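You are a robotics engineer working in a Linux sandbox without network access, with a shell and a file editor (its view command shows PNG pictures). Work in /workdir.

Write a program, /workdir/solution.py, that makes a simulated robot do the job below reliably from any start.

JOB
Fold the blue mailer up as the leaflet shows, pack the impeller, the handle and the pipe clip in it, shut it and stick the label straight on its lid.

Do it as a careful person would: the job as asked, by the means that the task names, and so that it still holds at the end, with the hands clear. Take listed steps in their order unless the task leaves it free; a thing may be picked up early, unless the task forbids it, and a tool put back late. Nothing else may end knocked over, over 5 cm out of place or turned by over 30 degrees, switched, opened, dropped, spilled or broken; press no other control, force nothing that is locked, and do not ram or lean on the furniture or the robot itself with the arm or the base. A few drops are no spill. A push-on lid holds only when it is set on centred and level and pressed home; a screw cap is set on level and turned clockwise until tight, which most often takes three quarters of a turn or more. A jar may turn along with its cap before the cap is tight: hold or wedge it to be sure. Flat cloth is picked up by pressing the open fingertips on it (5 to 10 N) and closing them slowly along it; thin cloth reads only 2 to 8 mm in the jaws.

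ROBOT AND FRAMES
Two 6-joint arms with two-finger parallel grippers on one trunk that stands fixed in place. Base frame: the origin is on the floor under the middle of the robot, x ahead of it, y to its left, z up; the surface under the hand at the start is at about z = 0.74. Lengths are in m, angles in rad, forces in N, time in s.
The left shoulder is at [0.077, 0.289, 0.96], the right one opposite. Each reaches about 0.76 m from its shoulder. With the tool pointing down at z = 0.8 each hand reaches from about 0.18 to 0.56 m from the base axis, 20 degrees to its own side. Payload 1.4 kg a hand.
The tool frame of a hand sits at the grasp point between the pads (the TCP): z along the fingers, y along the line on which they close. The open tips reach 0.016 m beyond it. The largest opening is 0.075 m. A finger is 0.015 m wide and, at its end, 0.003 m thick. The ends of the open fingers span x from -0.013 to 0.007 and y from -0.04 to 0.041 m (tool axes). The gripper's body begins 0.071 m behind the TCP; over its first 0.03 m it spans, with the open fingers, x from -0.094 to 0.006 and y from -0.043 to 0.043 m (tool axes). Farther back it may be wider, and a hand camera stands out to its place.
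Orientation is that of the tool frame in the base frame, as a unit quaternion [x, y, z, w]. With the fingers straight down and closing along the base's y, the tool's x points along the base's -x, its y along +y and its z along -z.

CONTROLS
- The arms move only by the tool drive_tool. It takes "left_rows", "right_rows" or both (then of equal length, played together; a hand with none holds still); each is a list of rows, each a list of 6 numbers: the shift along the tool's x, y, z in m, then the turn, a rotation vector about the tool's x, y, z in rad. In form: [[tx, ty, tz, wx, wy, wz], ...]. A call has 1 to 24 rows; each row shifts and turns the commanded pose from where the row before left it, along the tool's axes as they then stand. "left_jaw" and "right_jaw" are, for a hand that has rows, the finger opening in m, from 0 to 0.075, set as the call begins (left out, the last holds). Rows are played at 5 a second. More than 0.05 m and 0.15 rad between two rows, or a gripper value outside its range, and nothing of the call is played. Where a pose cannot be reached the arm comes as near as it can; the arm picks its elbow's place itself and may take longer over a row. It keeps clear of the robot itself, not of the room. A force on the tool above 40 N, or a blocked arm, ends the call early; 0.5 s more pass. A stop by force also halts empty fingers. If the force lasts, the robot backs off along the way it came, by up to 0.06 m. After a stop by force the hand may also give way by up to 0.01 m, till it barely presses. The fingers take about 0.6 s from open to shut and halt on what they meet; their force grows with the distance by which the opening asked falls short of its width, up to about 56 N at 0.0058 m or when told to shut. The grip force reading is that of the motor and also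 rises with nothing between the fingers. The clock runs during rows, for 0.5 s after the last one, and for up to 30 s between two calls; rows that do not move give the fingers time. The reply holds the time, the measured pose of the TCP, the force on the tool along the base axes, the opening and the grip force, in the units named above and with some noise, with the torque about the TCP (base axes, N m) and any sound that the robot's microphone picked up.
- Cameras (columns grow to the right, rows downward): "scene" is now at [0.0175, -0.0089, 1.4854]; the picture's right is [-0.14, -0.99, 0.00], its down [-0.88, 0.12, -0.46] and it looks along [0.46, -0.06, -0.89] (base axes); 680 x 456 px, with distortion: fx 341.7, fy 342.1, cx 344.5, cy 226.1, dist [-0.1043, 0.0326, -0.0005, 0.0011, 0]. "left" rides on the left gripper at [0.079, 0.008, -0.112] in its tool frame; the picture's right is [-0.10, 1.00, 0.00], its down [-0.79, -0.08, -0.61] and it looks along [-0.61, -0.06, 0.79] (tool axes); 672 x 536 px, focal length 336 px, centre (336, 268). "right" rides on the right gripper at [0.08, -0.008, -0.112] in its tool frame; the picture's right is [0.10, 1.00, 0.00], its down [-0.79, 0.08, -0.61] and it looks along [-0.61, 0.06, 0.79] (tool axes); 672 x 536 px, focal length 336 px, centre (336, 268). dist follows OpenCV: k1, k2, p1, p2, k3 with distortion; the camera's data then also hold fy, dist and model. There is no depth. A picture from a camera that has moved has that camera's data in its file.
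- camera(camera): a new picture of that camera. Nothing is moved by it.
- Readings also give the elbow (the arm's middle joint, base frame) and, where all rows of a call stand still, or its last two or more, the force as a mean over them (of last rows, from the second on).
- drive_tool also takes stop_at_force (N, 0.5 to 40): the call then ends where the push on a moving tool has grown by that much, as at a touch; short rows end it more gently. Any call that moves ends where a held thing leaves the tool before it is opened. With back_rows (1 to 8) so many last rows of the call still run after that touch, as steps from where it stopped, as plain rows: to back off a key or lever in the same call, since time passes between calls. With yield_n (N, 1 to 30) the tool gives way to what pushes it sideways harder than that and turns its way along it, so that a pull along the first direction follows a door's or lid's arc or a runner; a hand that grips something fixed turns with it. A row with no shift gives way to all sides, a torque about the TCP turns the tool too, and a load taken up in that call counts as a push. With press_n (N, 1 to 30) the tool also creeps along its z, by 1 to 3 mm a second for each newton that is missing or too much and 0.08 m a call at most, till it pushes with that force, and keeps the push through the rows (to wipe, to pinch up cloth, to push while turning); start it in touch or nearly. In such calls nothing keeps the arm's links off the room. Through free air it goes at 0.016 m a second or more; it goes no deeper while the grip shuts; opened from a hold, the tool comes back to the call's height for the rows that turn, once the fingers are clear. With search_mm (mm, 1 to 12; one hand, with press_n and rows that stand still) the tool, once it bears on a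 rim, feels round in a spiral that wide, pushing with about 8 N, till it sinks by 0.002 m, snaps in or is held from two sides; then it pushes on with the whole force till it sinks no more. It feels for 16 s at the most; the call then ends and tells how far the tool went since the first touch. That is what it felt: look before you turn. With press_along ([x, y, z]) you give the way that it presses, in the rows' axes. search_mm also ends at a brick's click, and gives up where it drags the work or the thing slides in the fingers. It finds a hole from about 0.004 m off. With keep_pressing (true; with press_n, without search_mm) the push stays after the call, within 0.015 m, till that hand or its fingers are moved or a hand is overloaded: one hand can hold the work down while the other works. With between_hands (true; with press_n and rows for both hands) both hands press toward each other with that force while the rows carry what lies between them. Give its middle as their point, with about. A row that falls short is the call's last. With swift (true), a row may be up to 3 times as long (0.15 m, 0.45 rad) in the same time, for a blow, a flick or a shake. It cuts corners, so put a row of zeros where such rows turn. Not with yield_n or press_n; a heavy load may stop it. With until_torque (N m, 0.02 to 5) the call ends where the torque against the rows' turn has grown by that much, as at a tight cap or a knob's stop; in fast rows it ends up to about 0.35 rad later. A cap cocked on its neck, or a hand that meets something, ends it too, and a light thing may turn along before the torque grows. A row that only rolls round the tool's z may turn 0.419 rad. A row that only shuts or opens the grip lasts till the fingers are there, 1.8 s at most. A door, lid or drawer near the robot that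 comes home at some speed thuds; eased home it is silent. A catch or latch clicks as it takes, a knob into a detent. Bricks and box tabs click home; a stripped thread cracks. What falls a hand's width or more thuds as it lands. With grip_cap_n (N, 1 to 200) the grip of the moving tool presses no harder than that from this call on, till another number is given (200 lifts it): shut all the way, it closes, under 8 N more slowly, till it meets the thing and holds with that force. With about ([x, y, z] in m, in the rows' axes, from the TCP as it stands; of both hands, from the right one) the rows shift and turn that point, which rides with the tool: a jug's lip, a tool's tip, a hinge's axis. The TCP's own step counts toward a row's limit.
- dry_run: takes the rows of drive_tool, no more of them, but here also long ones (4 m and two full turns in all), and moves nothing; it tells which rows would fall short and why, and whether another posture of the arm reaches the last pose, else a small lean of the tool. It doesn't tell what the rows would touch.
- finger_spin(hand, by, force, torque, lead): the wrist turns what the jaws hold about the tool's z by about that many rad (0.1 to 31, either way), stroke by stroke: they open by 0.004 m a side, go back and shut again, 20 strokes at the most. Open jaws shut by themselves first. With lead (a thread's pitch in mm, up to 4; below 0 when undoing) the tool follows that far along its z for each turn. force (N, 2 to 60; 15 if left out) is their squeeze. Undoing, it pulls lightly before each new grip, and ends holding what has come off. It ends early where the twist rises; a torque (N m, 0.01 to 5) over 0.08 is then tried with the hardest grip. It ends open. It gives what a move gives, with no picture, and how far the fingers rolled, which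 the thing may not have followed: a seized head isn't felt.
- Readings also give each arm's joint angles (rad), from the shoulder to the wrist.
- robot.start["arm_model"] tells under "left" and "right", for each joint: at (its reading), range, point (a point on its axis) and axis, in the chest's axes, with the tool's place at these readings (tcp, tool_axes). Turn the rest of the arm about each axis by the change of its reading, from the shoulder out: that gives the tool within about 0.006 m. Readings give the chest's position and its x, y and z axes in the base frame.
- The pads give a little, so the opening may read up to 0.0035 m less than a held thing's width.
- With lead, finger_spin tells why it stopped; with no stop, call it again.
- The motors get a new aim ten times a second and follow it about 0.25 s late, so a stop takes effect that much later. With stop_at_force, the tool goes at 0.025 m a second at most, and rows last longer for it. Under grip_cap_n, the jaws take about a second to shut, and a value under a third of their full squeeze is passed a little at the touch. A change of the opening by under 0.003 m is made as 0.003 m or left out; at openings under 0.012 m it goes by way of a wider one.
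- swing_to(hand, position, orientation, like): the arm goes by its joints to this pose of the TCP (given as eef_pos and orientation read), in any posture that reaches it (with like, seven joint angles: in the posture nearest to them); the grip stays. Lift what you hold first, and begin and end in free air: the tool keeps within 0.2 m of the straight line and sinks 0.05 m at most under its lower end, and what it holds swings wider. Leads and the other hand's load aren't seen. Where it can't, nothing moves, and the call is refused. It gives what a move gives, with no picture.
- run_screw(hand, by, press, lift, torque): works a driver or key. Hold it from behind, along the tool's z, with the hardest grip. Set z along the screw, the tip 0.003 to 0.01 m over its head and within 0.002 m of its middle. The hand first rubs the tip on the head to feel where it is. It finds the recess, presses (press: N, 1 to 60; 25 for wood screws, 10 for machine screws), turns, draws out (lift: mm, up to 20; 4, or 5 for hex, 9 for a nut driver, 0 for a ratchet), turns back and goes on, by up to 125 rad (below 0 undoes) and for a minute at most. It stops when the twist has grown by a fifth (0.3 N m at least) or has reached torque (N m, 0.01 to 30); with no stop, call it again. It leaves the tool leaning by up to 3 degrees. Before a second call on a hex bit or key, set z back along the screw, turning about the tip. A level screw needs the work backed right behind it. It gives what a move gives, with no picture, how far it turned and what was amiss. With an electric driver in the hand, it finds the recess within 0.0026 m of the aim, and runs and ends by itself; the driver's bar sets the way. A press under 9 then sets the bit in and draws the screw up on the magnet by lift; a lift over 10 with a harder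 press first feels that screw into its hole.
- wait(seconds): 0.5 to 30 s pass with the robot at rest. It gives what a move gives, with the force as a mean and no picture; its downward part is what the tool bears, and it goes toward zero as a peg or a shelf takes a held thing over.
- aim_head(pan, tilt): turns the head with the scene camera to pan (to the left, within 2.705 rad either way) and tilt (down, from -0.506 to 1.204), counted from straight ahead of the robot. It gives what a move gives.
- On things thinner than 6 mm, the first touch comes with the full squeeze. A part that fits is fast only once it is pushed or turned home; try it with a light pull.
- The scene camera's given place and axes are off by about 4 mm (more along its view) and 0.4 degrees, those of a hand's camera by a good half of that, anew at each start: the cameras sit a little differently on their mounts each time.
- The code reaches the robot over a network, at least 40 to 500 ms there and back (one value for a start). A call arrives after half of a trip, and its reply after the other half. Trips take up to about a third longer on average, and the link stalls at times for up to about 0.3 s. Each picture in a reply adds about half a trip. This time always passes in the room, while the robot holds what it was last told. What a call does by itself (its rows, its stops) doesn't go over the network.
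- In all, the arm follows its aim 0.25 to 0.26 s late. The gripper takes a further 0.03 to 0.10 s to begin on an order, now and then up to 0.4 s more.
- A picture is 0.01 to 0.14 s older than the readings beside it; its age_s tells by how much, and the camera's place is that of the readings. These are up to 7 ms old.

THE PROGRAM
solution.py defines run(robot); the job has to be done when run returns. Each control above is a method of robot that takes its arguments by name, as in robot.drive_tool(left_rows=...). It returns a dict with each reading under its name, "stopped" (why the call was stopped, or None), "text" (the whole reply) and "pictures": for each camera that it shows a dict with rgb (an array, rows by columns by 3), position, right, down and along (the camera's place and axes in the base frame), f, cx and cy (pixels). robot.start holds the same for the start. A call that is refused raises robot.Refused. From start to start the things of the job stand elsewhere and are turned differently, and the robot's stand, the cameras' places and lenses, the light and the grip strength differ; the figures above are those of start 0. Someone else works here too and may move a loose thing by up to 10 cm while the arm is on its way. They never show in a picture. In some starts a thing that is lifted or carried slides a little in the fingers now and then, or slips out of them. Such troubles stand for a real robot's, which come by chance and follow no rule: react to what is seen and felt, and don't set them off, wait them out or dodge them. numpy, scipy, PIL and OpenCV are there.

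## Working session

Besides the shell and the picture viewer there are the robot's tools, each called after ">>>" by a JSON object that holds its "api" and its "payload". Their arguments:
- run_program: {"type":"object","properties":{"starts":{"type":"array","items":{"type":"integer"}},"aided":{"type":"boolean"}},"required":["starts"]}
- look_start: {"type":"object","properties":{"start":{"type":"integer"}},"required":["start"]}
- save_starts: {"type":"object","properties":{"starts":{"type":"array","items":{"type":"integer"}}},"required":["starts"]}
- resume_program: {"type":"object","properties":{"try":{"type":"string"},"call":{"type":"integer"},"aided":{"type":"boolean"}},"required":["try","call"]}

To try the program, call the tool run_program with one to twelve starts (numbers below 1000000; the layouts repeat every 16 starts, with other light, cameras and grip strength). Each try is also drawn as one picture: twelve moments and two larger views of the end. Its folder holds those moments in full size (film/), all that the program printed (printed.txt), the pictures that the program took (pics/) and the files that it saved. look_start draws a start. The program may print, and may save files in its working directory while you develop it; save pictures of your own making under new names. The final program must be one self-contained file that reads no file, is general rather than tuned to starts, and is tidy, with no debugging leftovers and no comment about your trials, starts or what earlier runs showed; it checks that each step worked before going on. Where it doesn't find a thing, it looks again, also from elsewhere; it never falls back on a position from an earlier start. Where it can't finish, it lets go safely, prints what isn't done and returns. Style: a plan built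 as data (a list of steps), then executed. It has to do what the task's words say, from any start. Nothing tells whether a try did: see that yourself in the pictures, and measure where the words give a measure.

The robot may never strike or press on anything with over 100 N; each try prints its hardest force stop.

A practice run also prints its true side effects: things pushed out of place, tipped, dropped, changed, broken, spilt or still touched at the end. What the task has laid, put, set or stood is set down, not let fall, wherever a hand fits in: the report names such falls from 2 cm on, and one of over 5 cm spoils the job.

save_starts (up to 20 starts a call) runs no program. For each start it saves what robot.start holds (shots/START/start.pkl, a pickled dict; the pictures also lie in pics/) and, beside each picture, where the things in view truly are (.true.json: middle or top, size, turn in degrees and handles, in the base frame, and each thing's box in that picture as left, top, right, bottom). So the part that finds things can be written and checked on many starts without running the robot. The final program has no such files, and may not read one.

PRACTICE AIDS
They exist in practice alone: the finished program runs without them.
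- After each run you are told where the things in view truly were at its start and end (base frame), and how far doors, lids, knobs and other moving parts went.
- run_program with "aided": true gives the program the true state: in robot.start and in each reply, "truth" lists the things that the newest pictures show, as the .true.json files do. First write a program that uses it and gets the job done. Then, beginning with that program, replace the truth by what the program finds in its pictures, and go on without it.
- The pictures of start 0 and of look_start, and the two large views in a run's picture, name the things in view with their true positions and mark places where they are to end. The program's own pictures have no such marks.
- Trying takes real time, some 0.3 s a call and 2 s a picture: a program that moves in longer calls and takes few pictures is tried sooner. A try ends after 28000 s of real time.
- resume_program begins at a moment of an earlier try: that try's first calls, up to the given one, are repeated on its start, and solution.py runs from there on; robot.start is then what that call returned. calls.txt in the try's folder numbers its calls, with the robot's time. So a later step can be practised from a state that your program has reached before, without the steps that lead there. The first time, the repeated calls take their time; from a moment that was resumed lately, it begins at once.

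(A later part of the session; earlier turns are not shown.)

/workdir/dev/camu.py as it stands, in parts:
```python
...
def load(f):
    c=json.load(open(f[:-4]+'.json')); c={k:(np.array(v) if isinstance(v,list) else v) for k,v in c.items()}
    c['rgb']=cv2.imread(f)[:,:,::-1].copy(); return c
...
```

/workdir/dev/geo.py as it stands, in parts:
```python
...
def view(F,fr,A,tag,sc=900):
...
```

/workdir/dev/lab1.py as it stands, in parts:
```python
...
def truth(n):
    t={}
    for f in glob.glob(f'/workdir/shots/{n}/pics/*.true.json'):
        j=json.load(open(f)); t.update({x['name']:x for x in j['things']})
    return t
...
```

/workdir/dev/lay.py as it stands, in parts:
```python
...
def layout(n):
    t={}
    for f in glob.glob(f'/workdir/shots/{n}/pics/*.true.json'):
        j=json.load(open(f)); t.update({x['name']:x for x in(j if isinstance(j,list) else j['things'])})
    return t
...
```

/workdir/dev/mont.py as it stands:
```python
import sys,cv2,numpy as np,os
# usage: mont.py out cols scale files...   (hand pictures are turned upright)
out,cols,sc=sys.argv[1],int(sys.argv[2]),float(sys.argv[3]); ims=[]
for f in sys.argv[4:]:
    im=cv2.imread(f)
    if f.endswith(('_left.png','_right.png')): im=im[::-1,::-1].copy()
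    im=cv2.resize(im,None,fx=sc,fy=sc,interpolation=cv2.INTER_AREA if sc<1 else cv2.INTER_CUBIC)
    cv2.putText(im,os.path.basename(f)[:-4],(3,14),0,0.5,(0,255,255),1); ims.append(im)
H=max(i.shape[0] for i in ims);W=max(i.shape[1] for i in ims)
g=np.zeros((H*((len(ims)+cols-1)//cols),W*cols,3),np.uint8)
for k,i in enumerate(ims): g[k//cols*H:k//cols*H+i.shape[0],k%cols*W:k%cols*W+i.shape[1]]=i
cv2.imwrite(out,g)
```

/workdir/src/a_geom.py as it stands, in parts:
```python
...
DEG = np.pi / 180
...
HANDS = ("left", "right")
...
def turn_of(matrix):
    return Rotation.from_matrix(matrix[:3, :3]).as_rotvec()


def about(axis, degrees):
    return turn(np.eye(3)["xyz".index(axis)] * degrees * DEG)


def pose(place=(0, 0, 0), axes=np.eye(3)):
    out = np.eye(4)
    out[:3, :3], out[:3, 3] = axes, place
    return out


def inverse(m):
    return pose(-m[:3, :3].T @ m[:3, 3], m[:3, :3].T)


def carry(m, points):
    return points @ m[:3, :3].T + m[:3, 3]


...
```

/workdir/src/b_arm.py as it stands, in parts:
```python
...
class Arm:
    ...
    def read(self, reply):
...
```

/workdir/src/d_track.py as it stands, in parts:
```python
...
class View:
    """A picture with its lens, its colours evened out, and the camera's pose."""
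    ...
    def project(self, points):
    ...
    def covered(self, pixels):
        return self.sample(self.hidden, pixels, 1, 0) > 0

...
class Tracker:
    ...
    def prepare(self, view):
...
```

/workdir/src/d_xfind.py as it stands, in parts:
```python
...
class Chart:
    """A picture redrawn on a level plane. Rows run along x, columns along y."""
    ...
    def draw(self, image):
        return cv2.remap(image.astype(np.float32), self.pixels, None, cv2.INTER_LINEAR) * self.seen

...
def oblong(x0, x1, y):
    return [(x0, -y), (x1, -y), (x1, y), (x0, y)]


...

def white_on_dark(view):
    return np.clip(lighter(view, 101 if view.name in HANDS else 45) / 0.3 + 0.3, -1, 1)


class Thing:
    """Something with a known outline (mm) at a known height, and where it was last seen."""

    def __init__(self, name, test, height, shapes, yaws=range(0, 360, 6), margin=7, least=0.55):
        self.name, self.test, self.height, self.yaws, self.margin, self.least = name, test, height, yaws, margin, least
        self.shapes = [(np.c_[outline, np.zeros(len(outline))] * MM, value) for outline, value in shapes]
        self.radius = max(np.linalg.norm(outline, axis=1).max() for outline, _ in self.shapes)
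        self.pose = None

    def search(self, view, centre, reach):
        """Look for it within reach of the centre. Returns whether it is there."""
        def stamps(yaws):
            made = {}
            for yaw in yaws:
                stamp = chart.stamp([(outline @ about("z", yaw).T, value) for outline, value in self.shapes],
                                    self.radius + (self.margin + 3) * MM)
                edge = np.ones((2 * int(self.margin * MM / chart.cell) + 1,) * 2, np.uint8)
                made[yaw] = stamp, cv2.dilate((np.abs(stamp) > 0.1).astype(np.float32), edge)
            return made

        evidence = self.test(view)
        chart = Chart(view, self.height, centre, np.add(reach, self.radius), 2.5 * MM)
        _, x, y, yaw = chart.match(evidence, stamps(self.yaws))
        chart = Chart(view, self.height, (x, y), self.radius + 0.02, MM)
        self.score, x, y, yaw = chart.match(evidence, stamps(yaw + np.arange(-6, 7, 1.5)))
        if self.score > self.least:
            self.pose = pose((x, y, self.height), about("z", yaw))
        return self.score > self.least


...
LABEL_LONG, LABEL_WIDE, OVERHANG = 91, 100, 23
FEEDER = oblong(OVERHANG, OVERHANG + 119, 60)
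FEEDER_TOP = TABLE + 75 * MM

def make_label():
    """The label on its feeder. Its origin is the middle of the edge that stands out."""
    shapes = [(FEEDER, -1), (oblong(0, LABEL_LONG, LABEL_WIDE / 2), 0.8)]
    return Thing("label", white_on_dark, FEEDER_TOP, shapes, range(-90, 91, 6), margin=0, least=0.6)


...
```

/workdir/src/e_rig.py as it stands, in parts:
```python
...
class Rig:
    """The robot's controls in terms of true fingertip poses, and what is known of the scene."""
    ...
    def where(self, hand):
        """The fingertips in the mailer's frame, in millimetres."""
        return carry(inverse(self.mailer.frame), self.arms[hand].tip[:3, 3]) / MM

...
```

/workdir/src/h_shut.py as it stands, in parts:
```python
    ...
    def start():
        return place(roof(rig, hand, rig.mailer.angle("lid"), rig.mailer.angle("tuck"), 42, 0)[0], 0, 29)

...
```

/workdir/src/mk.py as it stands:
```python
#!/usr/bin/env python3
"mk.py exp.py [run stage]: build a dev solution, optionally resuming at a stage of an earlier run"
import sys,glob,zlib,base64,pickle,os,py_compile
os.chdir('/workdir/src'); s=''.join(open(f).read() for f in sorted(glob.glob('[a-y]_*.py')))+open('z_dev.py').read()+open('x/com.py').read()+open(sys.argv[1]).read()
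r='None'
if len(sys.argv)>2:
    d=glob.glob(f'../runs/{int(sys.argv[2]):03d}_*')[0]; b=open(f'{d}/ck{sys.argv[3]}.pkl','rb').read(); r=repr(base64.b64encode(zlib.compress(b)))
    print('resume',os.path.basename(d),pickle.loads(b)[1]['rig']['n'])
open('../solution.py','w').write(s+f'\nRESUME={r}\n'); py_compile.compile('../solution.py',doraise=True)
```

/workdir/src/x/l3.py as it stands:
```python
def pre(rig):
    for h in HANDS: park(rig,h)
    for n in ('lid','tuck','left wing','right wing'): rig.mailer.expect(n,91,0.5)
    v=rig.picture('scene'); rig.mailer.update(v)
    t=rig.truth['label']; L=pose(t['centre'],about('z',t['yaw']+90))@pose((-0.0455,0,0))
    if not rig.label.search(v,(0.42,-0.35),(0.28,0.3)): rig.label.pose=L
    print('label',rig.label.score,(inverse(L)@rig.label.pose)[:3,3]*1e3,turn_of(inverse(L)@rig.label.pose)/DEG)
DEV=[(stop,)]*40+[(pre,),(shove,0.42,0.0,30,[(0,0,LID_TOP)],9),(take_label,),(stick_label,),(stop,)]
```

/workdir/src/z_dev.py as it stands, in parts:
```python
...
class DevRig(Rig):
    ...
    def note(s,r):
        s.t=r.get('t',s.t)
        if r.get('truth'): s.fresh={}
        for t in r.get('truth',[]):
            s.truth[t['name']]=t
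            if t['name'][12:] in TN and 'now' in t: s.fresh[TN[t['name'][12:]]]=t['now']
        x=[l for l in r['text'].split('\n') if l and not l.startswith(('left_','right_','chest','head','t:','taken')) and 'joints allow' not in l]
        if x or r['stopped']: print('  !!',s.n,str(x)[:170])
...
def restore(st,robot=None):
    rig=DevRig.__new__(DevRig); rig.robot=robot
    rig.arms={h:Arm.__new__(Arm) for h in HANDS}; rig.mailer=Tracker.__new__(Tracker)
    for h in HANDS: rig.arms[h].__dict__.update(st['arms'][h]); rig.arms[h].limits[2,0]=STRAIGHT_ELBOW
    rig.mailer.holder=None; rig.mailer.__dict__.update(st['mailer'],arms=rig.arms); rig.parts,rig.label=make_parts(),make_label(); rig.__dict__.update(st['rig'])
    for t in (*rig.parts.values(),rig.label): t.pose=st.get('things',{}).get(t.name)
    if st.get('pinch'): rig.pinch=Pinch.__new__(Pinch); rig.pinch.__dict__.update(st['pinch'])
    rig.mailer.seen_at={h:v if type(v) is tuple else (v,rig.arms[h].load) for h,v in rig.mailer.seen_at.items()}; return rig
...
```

>>> {"api": "resume_program", "payload": {"try": "078_start11", "call": 509, "aided": true}}

```text
start 11: the program ran to its end; ended at 1130 s after 40 calls; force stops 0; side effects: none; picture: runs/087_start11/film.png
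truly, at the start (base frame, m): blue mailer middle [0.256, 0.042, 0.741], turned -98.0 degrees; impeller middle [0.341, 0.363, 0.748], turned -130.0 degrees; blue mailer inside top [0.26, 0.042, 0.743], turned -98.0 degrees; handle middle [0.527, 0.298, 0.748], turned 97.0 degrees; pipe clip middle [0.423, 0.427, 0.748], turned 170.0 degrees; label middle [0.232, -0.3, 0.815], turned -119.0 degrees; label feeder middle [0.264, -0.319, 0.777], turned -119.0 degrees; blue mailer right lid wing middle [0.419, -0.084, 0.741], turned to 0.0 degrees (shut 90.0, open 0.0); blue mailer right inner wall middle [0.228, -0.152, 0.741], turned to 0.0 degrees (shut 90.0, open 0.0); blue mailer right back ear middle [0.329, -0.079, 0.741], turned to 0.0 degrees (shut 90.0, open 0.0); blue mailer right wall top middle [0.234, -0.116, 0.741], turned to 0.0 degrees (shut 90.0, open 0.0); blue mailer right outer wall middle [0.239, -0.079, 0.741], turned to -0.0 degrees (shut 90.0, open 0.0); blue mailer lid middle [0.434, 0.017, 0.741], turned to -0.0 degrees (shut 90.0, open 0.0); blue mailer tuck flap middle [0.518, 0.006, 0.741], turned to -0.0 degrees (shut 90.0, open 0.0); blue mailer back wall middle [0.346, 0.03, 0.741], turned to -0.0 degrees (shut 90.0, open 0.0); blue mailer left inner wall middle [0.283, 0.237, 0.741], turned to 0.0 degrees (shut 90.0, open 0.0)
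truly, at the end (base frame, m): impeller middle [0.341, 0.363, 0.748], turned -130.0 degrees; handle middle [0.532, 0.299, 0.748], turned 96.0 degrees; pipe clip middle [0.423, 0.427, 0.748], turned 170.0 degrees; label middle [0.232, -0.3, 0.815], turned -119.0 degrees; label feeder middle [0.264, -0.319, 0.777], turned -119.0 degrees; blue mailer left wall top middle [0.386, 0.072, 0.81], turned to 89.3 degrees (shut 90.0, open 0.0)
truly, parts that move: blue mailer right lid wing turns from 90 (shut) to 0 (open) degrees: 0 at the start, 0 to 94 on the way, 94 at the end; blue mailer right inner wall turns from 90 (shut) to 0 (open) degrees: 0 at the start, 0 to 86.4 on the way, 86.4 at the end; blue mailer right back ear turns from 90 (shut) to 0 (open) degrees: 0 at the start, 0 to 0 on the way, 0 at the end; blue mailer right wall top turns from 90 (shut) to 0 (open) degrees: 0 at the start, 0 to 92.9 on the way, 92.9 at the end; blue mailer right outer wall turns from 90 (shut) to 0 (open) degrees: -0 at the start, -0 to 89.6 on the way, 89.6 at the end; blue mailer lid turns from 90 (shut) to 0 (open) degrees: -0 at the start, -0 to 91.5 on the way, 91.5 at the end; blue mailer tuck flap turns from 90 (shut) to 0 (open) degrees: -0 at the start, -0 to 88.3 on the way, 88.1 at the end; blue mailer back wall turns from 90 (shut) to 0 (open) degrees: -0 at the start, -0 to 91.1 on the way, 90.9 at the end
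== 40 pre @509 t=1058.2
label 0.79434055 [-125.7  281.5    0. ] [ 0.  0. 32.]
== 41 shove 0.42 0.0 30 [(0, 0, 68.5)] 9 @512 t=1063.0
stroke left [ 0.   0.  68.5] [ 2.6 -0.  -9.7] 4 #512 box(405,63,1) e(-1,6,0) li=90 lo=90 lt=89
  look514 left 149/204 d [ 1.  -0.1  1.1]
  slid #520 l:[-2.5 -0.3 70.7] F[-1  7  8] j74.9/0 box(405,63,1) e(12,-61,26) back=91 front=89 lw=89 lid=91 ri=86 ro=90 rt=93 rw=94 tuck=88
  slid #522 l:[-8.2  0.6 70.8] F[-3  6  9] j74.9/0 box(405,63,1) e(17,-59,25) 
  slid #524 l:[-5.1 -0.8 71.3] F[-2  7  9] j74.6/0 box(405,63,1) e(10,-62,25) rfe=90
shoved #530 box(405,63,1) e(11,-61,25) 
stroke left [ 0.   0.  68.5] [ 2.3 -1.1 -9.7] 2 #530 
  look532 left 165/208 d [-5.   2.4 -0.9]
  slid #538 l:[ 2.2  1.1 69.6] F[-3  3 12] j74.9/0 
  slid #540 l:[ 3.3  0.4 69.8] F[-2  5 10] j74.9/0 
  slid #542 l:[ 2.6  3.4 69.7] F[-3  7 10] j74.9/0 box(405,63,1) e(14,-64,29) 
shoved #549 
== 42 take_label @549 t=1129.7
EXC Trouble("the right hand can't reach the label") [('take_label', 1738), ('plan_pinch', 1719)]
```

```bash
cd /workdir/runs/087_start11 && ls pics | head -30; cat ../../src/sh.py; cat ../../dev/vis1.py
```

```text
579_scene.json
579_scene.png
581_left.json
581_left.png
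587_scene.json
587_scene.png
589_scene.json
589_scene.png
591_scene.json
591_scene.png
597_scene.json
597_scene.png
599_left.json
599_left.png
605_scene.json
605_scene.png
607_scene.json
607_scene.png
609_scene.json
609_scene.png
616_scene.json
616_scene.png
#!/usr/bin/env python3
"sh.py run cols scale n...: montage of looks with the model's outline as it was before (red) and after (green) a refit"
import sys,glob,pickle,cv2,numpy as np
sys.path.insert(0,'/workdir'); import solution as S
d=glob.glob(f'/workdir/runs/{int(sys.argv[1]):03d}_*')[0]; cols=int(sys.argv[2]); sc=float(sys.argv[3]); ims=[]
for n in sys.argv[4:]:
    plain=n.endswith('p'); n=int(n.rstrip('p')); c,pic,st,fresh=pickle.load(open(f'{d}/look{n:03d}.pkl','rb')); k=S.restore(st).mailer
    v=S.View(c,pic); k.prepare(v); im=cv2.resize(np.asarray(pic['rgb'])[:,:,::-1],None,fx=sc,fy=sc,interpolation=cv2.INTER_AREA if sc<1 else cv2.INTER_CUBIC)
    if not plain:
        for p in k.outline(v)[2]: cv2.circle(im,tuple(map(int,(p+0.5)*sc)),0,(0,0,255),-1)
        k.update(v)
        for p in k.outline(v)[2]: cv2.circle(im,tuple(map(int,(p+0.5)*sc)),1,(0,255,0),-1)
    if c!='scene': im=im[::-1,::-1].copy()
    elif 0: pass
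    cv2.putText(im,f'{n} {c}',(3,14),0,0.5,(0,255,255),1); ims.append(im)
H=max(i.shape[0] for i in ims);W=max(i.shape[1] for i in ims)
g=np.zeros((H*((len(ims)+cols-1)//cols),W*cols,3),np.uint8)
for k,i in enumerate(ims): g[k//cols*H:k//cols*H+i.shape[0],k%cols*W:k%cols*W+i.shape[1]]=i
cv2.imwrite('/tmp/m.png',g)
import sys,pickle,time,numpy as np; sys.path[:0]=['/workdir','/workdir/dev']; import solution as S; from lay import layout
np.set_printoptions(precision=0,suppress=True)
class R:
    def __init__(s,n): s.start=pickle.load(open(f'/workdir/shots/{n}/start.pkl','rb'))
for n in range(16):
    r=R(n); rig=S.Rig(r); t=layout(n); v=S.View('scene',r.start['pictures']['scene']); rig.mailer.prepare(v); o=f'{n:2}'; t0=time.time()
    for th in [*S.make_parts().values(),S.make_label()]:
        th.least=0; lab=th.name=='label'; th.search(v,(0.42,-0.35) if lab else (0.42,0.27),(0.28,0.3)); T=t[th.name]; P=S.pose(T['centre'],S.about('z',T['yaw']+90*lab))@S.pose((-0.0455*lab,0,0))
        d=S.inverse(P)@th.pose; vis=1-v.covered(v.project(S.carry(P,th.shapes[-1][0]))).mean()
        o+=f" | {th.name[:3]} {th.score:.2f} v{vis:.1f} {d[:2,3]*1e3} {S.turn_of(d)[2]/S.DEG:.0f}"
    print(o,f'{time.time()-t0:.1f}s')
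```

View /workdir/runs/087_start11/pics/579_scene.png

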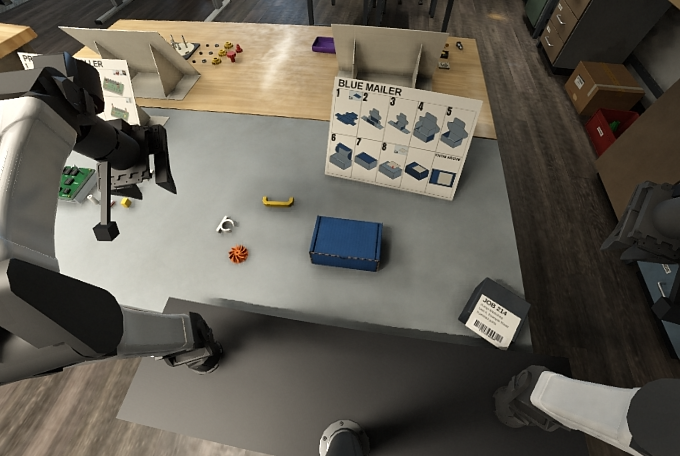

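```bash
cd /workdir/dev && cat > vis3.py <<'E'
import sys,pickle,time,numpy as np,cv2; sys.path[:0]=['/workdir','/workdir/dev']; import solution as S; from lay import layout
class R:
    def __init__(s,n): s.start=pickle.load(open(f'/workdir/shots/{n}/start.pkl','rb'))
ims=[]
for n in range(16):
    r=R(n); rig=S.Rig(r); t=layout(n); v=S.View('scene',r.start['pictures']['scene']); rig.mailer.prepare(v)
    c=S.Chart(v,S.FEEDER_TOP,t['label']['centre'],0.13,0.0013); c.seen[:]=True
    ims.append(np.dstack([c.draw(v.rgb[...,k]) for k in (2,1,0)])[::-1,::-1].clip(0,255).astype(np.uint8))
cv2.imwrite('/tmp/m.png',np.vstack([np.hstack(ims[k:k+4]) for k in range(0,16,4)]))
E
python3 vis3.py
```

```text
(no output)
```

View /tmp/m.png

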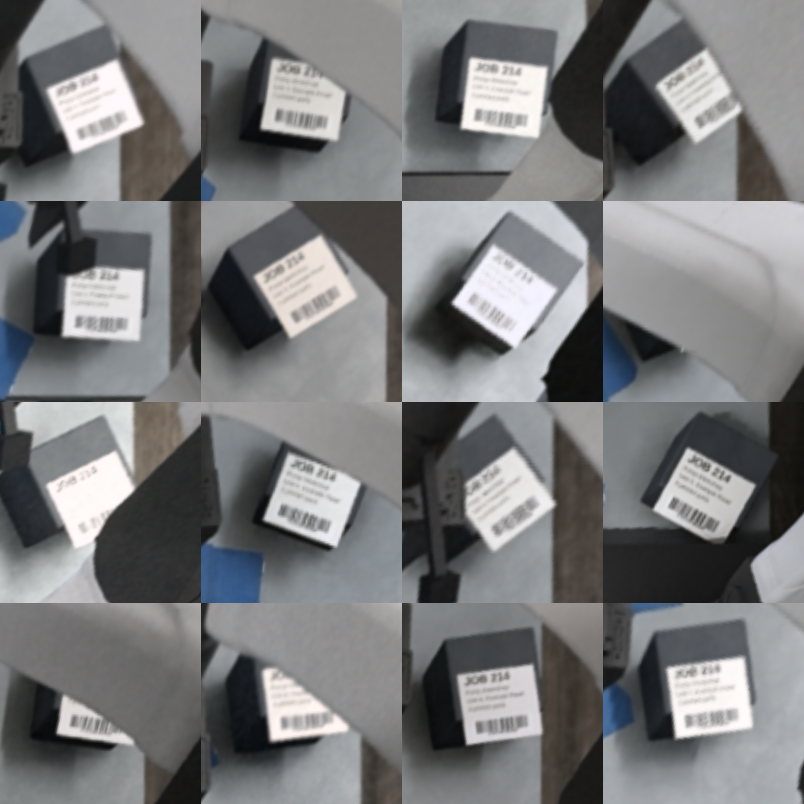

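```bash
cd /workdir/src && python3 - <<'E'
s=open('d_xfind.py').read()
a=s.index('def white_on_dark'); b=s.index('class Thing')
s=s[:a]+'''def printed(view):
    """1 where the picture shows white paper with print on it, -1 where it is much darker than such paper nearby."""
    def square(mm):
        return np.ones((int(mm * (1.6 if view.name in HANDS else 0.42)) | 1,) * 2, np.uint8)

    grey = view.rgb.min(2)
    paper = cv2.morphologyEx(grey, cv2.MORPH_CLOSE, square(20))
    ink = np.clip((1 - grey / (paper + 1) - 0.08) / 0.1, 0, 1) * (paper > 0.85 * cv2.dilate(paper, square(60)))
    near = cv2.dilate(cv2.blur(ink.astype(np.float32), square(24).shape), square(50)) > 0.25
    share = paper / (cv2.dilate(paper * near, square(120)) + 1)
    return np.where(share > 0.72, near * np.clip((share - 0.72) / 0.15, 0, 1), np.clip((share - 0.72) / 0.15, -1, 0))


'''+s[b:]
s=s.replace('Thing("label", white_on_dark,','Thing("label", printed,').replace("LABEL_WIDE / 2), 0.8)]","LABEL_WIDE / 2), 1)]")
open('d_xfind.py','w').write(s)
E
./mk.py x/l3.py 78 40 && cat > ../dev/vis1.py <<'E'
import sys,pickle,time,numpy as np,cv2; sys.path[:0]=['/workdir','/workdir/dev']; import solution as S; from lay import layout
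np.set_printoptions(precision=0,suppress=True)
class R:
    def __init__(s,n): s.start=pickle.load(open(f'/workdir/shots/{n}/start.pkl','rb'))
ims=[]
for n in range(17):
    if n<16: r=R(n); rig=S.Rig(r); t=layout(n); v=S.View('scene',r.start['pictures']['scene'])
    else: c,pic,st,_=pickle.load(open('/workdir/runs/087_start11/look512.pkl','rb')); rig=S.restore(st); v=S.View(c,pic); t=layout(11)
    rig.mailer.prepare(v); o=f'{n:2}'; t0=time.time()
    th=S.make_label(); th.least=-1; T=t[th.name]; P=S.pose(T['centre'],S.about('z',T['yaw']+90))@S.pose((-0.0455,0,0))
    for c,re in (((0.42,-0.35),(0.28,0.3)),(P[:2,3],0.01)):
        th.search(v,c,re); d=S.inverse(P)@th.pose
        o+=f" | {th.score:.2f} {d[:2,3]*1e3} {S.turn_of(d)[2]/S.DEG:.0f}"
    print(o,f'v{1-v.covered(v.project(S.carry(P,th.shapes[-1][0]))).mean():.1f}')
    if n in(2,5,8,16): ims.append(((th.test(v)*(1-v.hidden)+1)*127).astype(np.uint8))
cv2.imwrite('/tmp/m.png',cv2.resize(np.vstack([np.hstack(ims[:2]),np.hstack(ims[2:])]),None,fx=0.7,fy=0.7))
E
python3 ../dev/vis1.py
```

```text
resume 078_start11 509
 0 | 0.75 [550. 339.] -26 | 0.38 [-58. -22.] 67 v0.0
 1 | 0.72 [368. 446.] -27 | 0.38 [-160.  279.] -30 v0.0
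 2 | 0.90 [ 51. -42.] 89 | 0.91 [ 52. -42.] 89 v0.5
 3 | 0.57 [-402.  407.] -50 | 0.00 [-473.  -75.] 60 v0.0
 4 | 0.80 [532. 471.] 6 | 0.91 [-2. -4.] 0 v0.2
 5 | 0.72 [413. 283.] 52 | 0.10 [3. 8.] 58 v0.0
 6 | 0.86 [387.  -4.] 6 | 0.59 [ 59. -44.] 131 v0.2
 7 | 0.84 [-476. -115.] -106 | 0.25 [ 110. -127.] -83 v0.0
 8 | 0.80 [569.  73.] -34 | 0.39 [ 32. -45.] 52 v0.2
 9 | 0.84 [ 440. -247.] -67 | 0.53 [-132.  139.] -40 v0.0
10 | 0.78 [514. -18.] -49 | 0.37 [149. 281.] -114 v0.2
11 | 0.96 [6. 2.] 1 | 0.96 [7. 2.] 1 v1.0
12 | 0.72 [398. 521.] -82 | 0.19 [-270. -203.] 62 v0.0
13 | 0.70 [380. 375.] 83 | 0.29 [-118.  339.] -61 v0.0
14 | 0.90 [512. 294.] 84 | 0.61 [ 18. -38.] 88 v0.2
15 | 0.87 [-305. -337.] -95 | 0.86 [ 52. -50.] 88 v0.5
16 | 0.96 [-1.  0.] 1 | 0.96 [-1.  0.] 1 v1.0
```

View /tmp/m.png

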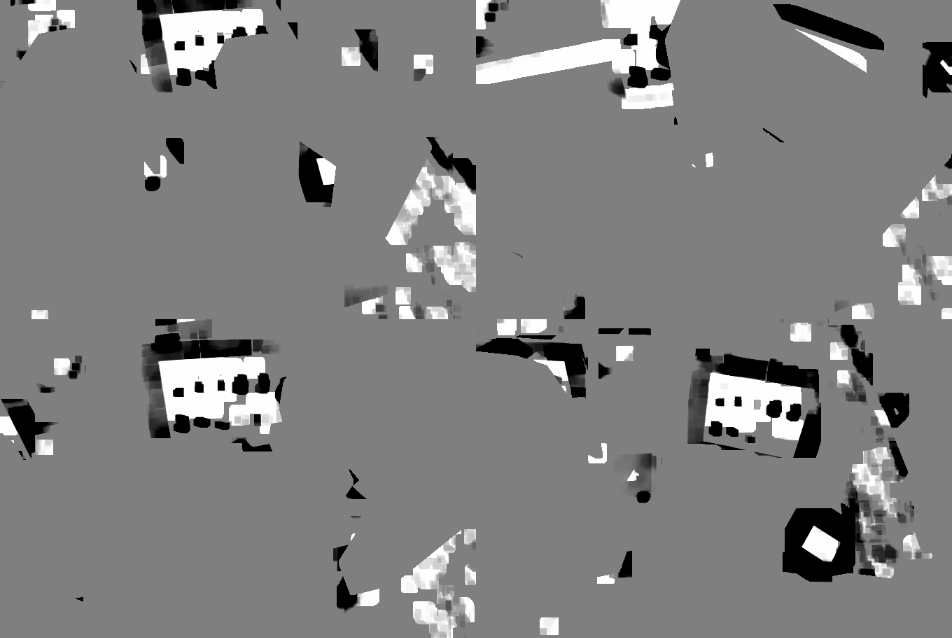

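```bash
cd /workdir/src && python3 - <<'E'
s=open('d_xfind.py').read()
s=s.replace("shapes = [(FEEDER, -1), (oblong(0, LABEL_LONG, LABEL_WIDE / 2), 1)]","shapes = [(oblong(-16, OVERHANG + 100, 68), -1), (oblong(0, LABEL_LONG, LABEL_WIDE / 2), 1)]")
s=s.replace("FEEDER = oblong(OVERHANG, OVERHANG + 119, 60)\n","").replace("range(-90, 91, 6)","range(-54, 55, 6)")
open('d_xfind.py','w').write(s)
E
./mk.py x/l3.py 78 40 && sed -i 's/rig.mailer.prepare(v); o=/rig.mailer.prepare(v); v.hidden[:]=0; o=/; s/((0.42,-0.35),(0.28,0.3)),(P\[:2,3\],0.01)/((0.42,-0.38),(0.25,0.22)),((0.42,0.1),(0.25,0.22))/' ../dev/vis1.py && python3 ../dev/vis1.py
```

```text
resume 078_start11 509
 0 | 0.96 [-5. 10.] -0 | 0.48 [320. 205.] -47 v1.0
 1 | 0.89 [ 2. -5.] 0 | 0.67 [ 46. 728.] 21 v1.0
 2 | 0.96 [ 3. -2.] -0 | 0.51 [ 73. 551.] 1 v1.0
 3 | 0.82 [ 6. -9.] 0 | 0.59 [239. 638.] -45 v1.0
 4 | 0.93 [-2. -4.] 0 | 0.45 [511. 499.] -3 v1.0
 5 | 0.89 [ 13. -14.] -0 | 0.59 [406. 341.] -41 v1.0
 6 | 0.81 [6. 1.] 0 | 0.52 [-597.  310.] 35 v1.0
 7 | 0.60 [ 143. -351.] -26 | 0.49 [-21. 324.] 12 v1.0
 8 | 0.49 [548. 173.] -37 | 0.49 [548. 173.] -37 v1.0
 9 | 0.96 [  8. -12.] -1 | 0.96 [  8. -12.] -1 v1.0
10 | 0.93 [ 1. -5.] 1 | 0.45 [506.  -6.] -72 v1.0
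11 | 0.96 [7. 2.] 1 | 0.34 [295. 636.] 41 v1.0
12 | 0.48 [386. 214.] -4 | 0.44 [405. 391.] -25 v1.0
13 | 0.64 [ 0. -3.] -1 | 0.45 [288. 577.] -13 v1.0
14 | 0.98 [-1.  4.] -0 | 0.59 [302. 174.] -14 v1.0
15 | 0.95 [ 6. -9.] -0 | 0.63 [ 52. 185.] 5 v1.0
16 | 0.97 [-1.  0.] 1 | 0.36 [408. 522.] 29 v1.0
```

```bash
cd /workdir/src && sed -i 's/margin=0, least=0.6)/margin=0, least=0.7)/' d_xfind.py && sed -i 's/(0.42,-0.35),(0.28,0.3)/(0.42,-0.38),(0.25,0.22)/' x/l3.py && python3 - <<'E'
s=open('z_dev.py').read()
# derive the box pose from its walls when the truth omits the mailer itself
s=s.replace("""        x=[l for l in r['text']""","""        T={t['name']:t for t in r.get('truth',[])}
        if T and 'blue mailer' not in T and 'blue mailer lid' in T and abs(T['blue mailer lid'].get('now',0)-90)<5 and 'blue mailer front wall' in T:
            c,f=(np.array(T['blue mailer '+n]['centre']) for n in('lid','front wall')); s.truth['blue mailer']=dict(centre=c,yaw=round(np.arctan2(*(c-f)[1::-1])/DEG)-90,tilt=0)
        x=[l for l in r['text']""")
open('z_dev.py','w').write(s)
E
./mk.py x/l3.py 78 40 && python3 mock.py 11
```

```text
resume 078_start11 509
== 40 pre @509
== 41 shove 0.42 0.0 30 [(0, 0, 68.5)] 9 @512
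== 42 take_label @526
== 43 stick_label @541 r:carm 14@555-555(-24,22,76)
== 44 stop @574
```

>>> {"api": "resume_program", "payload": {"try": "078_start11", "call": 509, "aided": true}}

```text
start 11: the program ran to its end; ended at 1185 s after 79 calls; force stops 0; side effects: wp label is still touched; picture: runs/088_start11/film.png
truly, at the start (base frame, m): blue mailer middle [0.256, 0.042, 0.741], turned -98.0 degrees; impeller middle [0.341, 0.363, 0.748], turned -130.0 degrees; blue mailer inside top [0.26, 0.042, 0.743], turned -98.0 degrees; handle middle [0.527, 0.298, 0.748], turned 97.0 degrees; pipe clip middle [0.423, 0.427, 0.748], turned 170.0 degrees; label middle [0.232, -0.3, 0.815], turned -119.0 degrees; label feeder middle [0.264, -0.319, 0.777], turned -119.0 degrees; blue mailer right lid wing middle [0.419, -0.084, 0.741], turned to 0.0 degrees (shut 90.0, open 0.0); blue mailer right inner wall middle [0.228, -0.152, 0.741], turned to 0.0 degrees (shut 90.0, open 0.0); blue mailer right back ear middle [0.329, -0.079, 0.741], turned to 0.0 degrees (shut 90.0, open 0.0); blue mailer right wall top middle [0.234, -0.116, 0.741], turned to 0.0 degrees (shut 90.0, open 0.0); blue mailer right outer wall middle [0.239, -0.079, 0.741], turned to -0.0 degrees (shut 90.0, open 0.0); blue mailer lid middle [0.434, 0.017, 0.741], turned to -0.0 degrees (shut 90.0, open 0.0); blue mailer tuck flap middle [0.518, 0.006, 0.741], turned to -0.0 degrees (shut 90.0, open 0.0); blue mailer back wall middle [0.346, 0.03, 0.741], turned to -0.0 degrees (shut 90.0, open 0.0); blue mailer left inner wall middle [0.283, 0.237, 0.741], turned to 0.0 degrees (shut 90.0, open 0.0)
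truly, at the end (base frame, m): blue mailer middle [0.445, -0.012, 0.741], turned -63.0 degrees; handle middle [0.532, 0.299, 0.748], turned 96.0 degrees; label middle [0.456, -0.039, 0.812], turned -66.0 degrees; blue mailer lid middle [0.445, -0.012, 0.807], turned to 91.5 degrees (shut 90.0, open 0.0); blue mailer back wall middle [0.494, 0.014, 0.776], turned to 90.9 degrees (shut 90.0, open 0.0); blue mailer left wall top middle [0.405, 0.064, 0.81], turned to 89.3 degrees (shut 90.0, open 0.0); blue mailer left front ear middle [0.377, 0.049, 0.774], turned to 89.5 degrees (shut 90.0, open 0.0); blue mailer left lid wing middle [0.411, 0.057, 0.782], turned to 89.1 degrees (shut 90.0, open 0.0); blue mailer front wall middle [0.394, -0.038, 0.775], turned to 89.4 degrees (shut 90.0, open 0.0); blue mailer tuck flap middle [0.397, -0.037, 0.774], turned to 88.1 degrees (shut 90.0, open 0.0); blue mailer left outer wall middle [0.404, 0.066, 0.776], turned to 89.6 degrees (shut 90.0, open 0.0); blue mailer right wall top middle [0.484, -0.088, 0.809], turned to 92.9 degrees (shut 90.0, open 0.0); blue mailer right inner wall middle [0.482, -0.084, 0.776], turned to 86.5 degrees (shut 90.0, open 0.0); blue mailer right outer wall middle [0.486, -0.091, 0.776], turned to 89.6 degrees (shut 90.0, open 0.0); leaflet middle [0.742, -0.042, 0.873], turned -96.0 degrees; label feeder middle [0.264, -0.319, 0.777], turned -119.0 degrees
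truly, parts that move: blue mailer right lid wing turns from 90 (shut) to 0 (open) degrees: 0 at the start, 0 to 94 on the way, 94 at the end; blue mailer right inner wall turns from 90 (shut) to 0 (open) degrees: 0 at the start, 0 to 86.5 on the way, 86.5 at the end; blue mailer right back ear turns from 90 (shut) to 0 (open) degrees: 0 at the start, 0 to 0 on the way, 0 at the end; blue mailer right wall top turns from 90 (shut) to 0 (open) degrees: 0 at the start, 0 to 92.9 on the way, 92.9 at the end; blue mailer right outer wall turns from 90 (shut) to 0 (open) degrees: -0 at the start, -0 to 89.6 on the way, 89.6 at the end; blue mailer lid turns from 90 (shut) to 0 (open) degrees: -0 at the start, -0 to 91.5 on the way, 91.5 at the end; blue mailer tuck flap turns from 90 (shut) to 0 (open) degrees: -0 at the start, -0 to 88.3 on the way, 88.1 at the end; blue mailer back wall turns from 90 (shut) to 0 (open) degrees: -0 at the start, -0 to 91.1 on the way, 90.9 at the end
@531 t=1096.9
pinch -0.2 corner 1 rise 60 30 z [ 7.1 -7.1  0. ] x [-7.1 -7.1 -0. ] #531 
  label 0.74 [-3.7 -3.7  2.6] [-0.8  0.6  0.1] #533 rfe=90
  label 0.83 [ 0.   2.3 -0.4] [ 0.3 -0.  -0.1] #536 
peel [ 1.  -3.   4.8] L[-316. -178.   93.] yaw-56 t1 z[0.814, 0.852] f[0.264, -0.319, 0.777] #543 r:[-295.8 -133.    97.3] F[ 3  1 -2] j0.0/54 
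peel [-2.5 -6.4  9.2] L[-322. -181.  104.] yaw-52 t24 z[0.815, 0.873] f[0.264, -0.319, 0.777] #545 r:[-305.2 -137.8  119.7] F[ 1  2 -2] j0.0/54 
peel [-2.9 -4.   4.5] L[-331. -179.  113.] yaw-54 t47 z[0.815, 0.892] f[0.264, -0.319, 0.777] #547 r:[-309.7 -139.3  138.6] F[-3 -2  0] j0.0/55 
peel [-1.5 -1.7  1.1] L[-338. -170.  139.] yaw-62 t66 z[0.836, 0.922] f[0.264, -0.319, 0.777] #549 r:[-309.4 -139.7  168.2] F[-3 -1  0] j0.0/54 
== 43 stick_label @549 t=1127.6
  look551 right 170/219 d [-1.6  4.8 -2.2]
over L[ 11. -26. 102.] yaw-4 t39 z[0.811, 0.873] f[0.264, -0.319, 0.777] #554 r:[-10.2  22.  123.2] F[-1 -1  1] j0.0/51 box(432,-5,27) e(-3,1,0) lfe=90
  look557 right 48/182 d [ 0.8 -0.7  1.3]
near L[  3. -31.  84.] yaw-1 t11 z[0.81, 0.837] f[0.264, -0.319, 0.777] #557 r:[-24.4  19.7  90.6] F[ 0 -1  2] j0.0/52 box(432,-6,27) e(-3,2,0) 
laid L[  3. -30.  84.] yaw-2 t13 z[0.81, 0.838] f[0.264, -0.319, 0.777] #562 r:[-24.4  21.9  90. ] F[-4 -3  8] j0.0/52 
  look564 left 52/169 d [-8.4 -0.6 -1.7]
hold #569 l:[21.2 11.3 69.5] F[ 0  0 16] j0.0/42 
open L[  2. -30.  83.] yaw-1 t21 z[0.809, 0.838] f[0.264, -0.319, 0.777] #571 r:[-22.9  20.6  95.9] F[3 3 0] j11.9/0 
pull 2 L[  1. -30.  83.] yaw-1 t20 z[0.809, 0.838] f[0.264, -0.319, 0.777] #574 r:[-23.5  22.9  95.9] F[ 3  2 -1] j11.9/0 l:[20.9 11.2 69.4] F[ 0  1 15] j0.0/42 
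pull 4 L[  1. -30.  82.] yaw-2 t16 z[0.809, 0.835] f[0.264, -0.319, 0.777] #577 r:[-25.2  25.8  95. ] F[0 0 0] j11.9/0 l:[21.4 10.9 69.5] F[-3  4 16] j0.0/42 
pull 6 L[ -2. -29.  74.] yaw-3 t10 z[0.809, 0.819] f[0.264, -0.319, 0.777] #580 r:[-27.4  31.7  95. ] F[ 0  0 -2] j11.9/0 l:[22.3 11.2 69.7] F[-3  5 16] j0.0/42 
pull 8 L[ -2. -29.  74.] yaw-3 t9 z[0.809, 0.818] f[0.264, -0.319, 0.777] #583 r:[-27.7  35.5  95.3] F[ 2  5 -2] j11.9/0 l:[23.4 11.  69.6] F[-1  3 17] j0.0/42 
pull 11 L[ -2. -29.  73.] yaw-3 t7 z[0.809, 0.816] f[0.264, -0.319, 0.777] #586 r:[-30.9  40.2  96.2] F[ 2  2 -3] j11.9/0 l:[32.5 -0.4 70.2] F[-4  4 13] j0.0/41 box(445,-12,27) e(-14,9,0) 
out L[ -2. -29.  72.] yaw-3 t7 z[0.809, 0.816] f[0.264, -0.319, 0.777] #588 r:[-52.3  48.1  98.8] F[-2 -5  2] j11.9/0 
== 44 stop @588 t=1184.5
```

```bash
cd /workdir/runs/088_start11 && ls pics/*right.png | tr '\n' ' '; python3 ../../dev/mont.py /tmp/m.png 4 0.45 $(ls pics/*right.png | tail -16)
```

```text
pics/600_right.png pics/603_right.png pics/607_right.png pics/610_right.png pics/612_right.png pics/614_right.png pics/616_right.png pics/618_right.png pics/621_right.png pics/624_right.png pics/629_right.png pics/639_right.png pics/642_right.png pics/645_right.png pics/648_right.png pics/651_right.png pics/654_right.png pics/656_right.png 
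```

View /tmp/m.png

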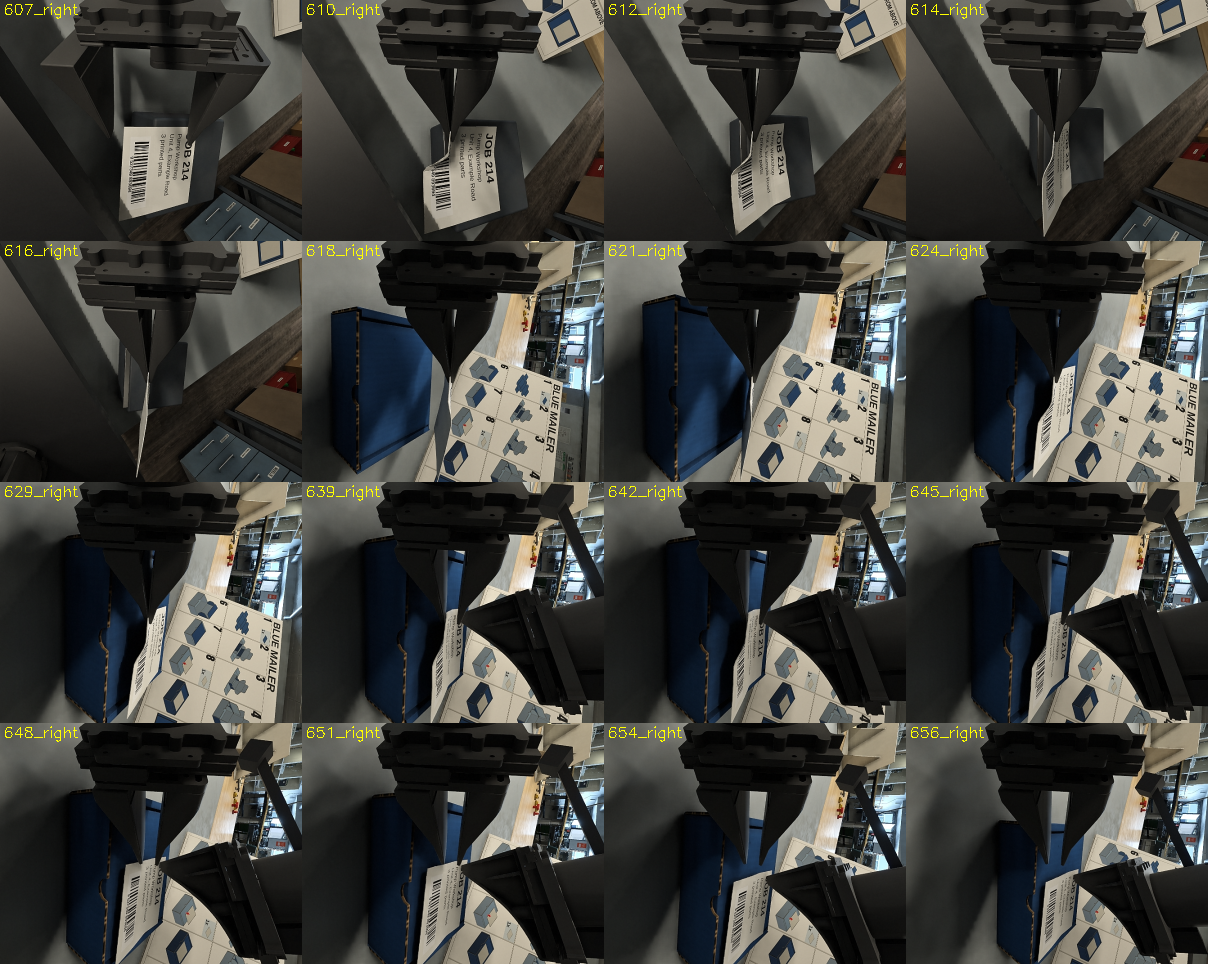

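```bash
cd /workdir/runs/088_start11 && ls pics/*left.png film | tr '\n' ' '; python3 ../../dev/mont.py /tmp/m.png 2 0.8 $(ls pics/*left.png | tail -1) pics/618_right.png; head -12 printed.txt
```

```text
pics/581_left.png pics/631_left.png  film: 00_1053s.png 01_1063s.png 02_1063s.png 03_1079s.png 04_1082s.png 05_1082s.png 06_1084s.png 07_1084s.png 08_1097s.png 09_1156s.png 10_1156s.png 11_1185s.png == 40 pre @509 t=1058.2
label 0.9661807 [-1.1  0.4  0. ] [0.  0.  0.5]
== 41 shove 0.42 0.0 30 [(0, 0, 68.5)] 9 @512 t=1063.0
stroke left [ 0.   0.  68.5] [ 2.6 -0.  -9.7] 4 #512 box(405,63,1) e(-1,6,0) li=90 lo=90 lt=89
  look514 left 146/205 d [1.2 0.1 0.6]
  slid #520 l:[-1.9  2.5 70. ] F[-1  5  8] j74.9/0 box(422,-6,25) e(-6,5,3) back=91 front=89 lw=89 lid=91 ri=86 ro=90 rt=93 rw=94 tuck=88
  slid #522 l:[ 1.9  3.1 69.8] F[-4  4  9] j74.9/0 box(422,-6,25) e(-8,6,1) 
  slid #524 l:[-7.4  3.5 69.6] F[-6  6  9] j74.9/0 box(432,-6,27) e(-1,9,0) 
shoved #531 box(432,-6,27) e(-3,2,0) 
== 42 take_label @531 t=1096.9
pinch -0.2 corner 1 rise 60 30 z [ 7.1 -7.1  0. ] x [-7.1 -7.1 -0. ] #531 
  label 0.74 [-3.7 -3.7  2.6] [-0.8  0.6  0.1] #533 rfe=90
```

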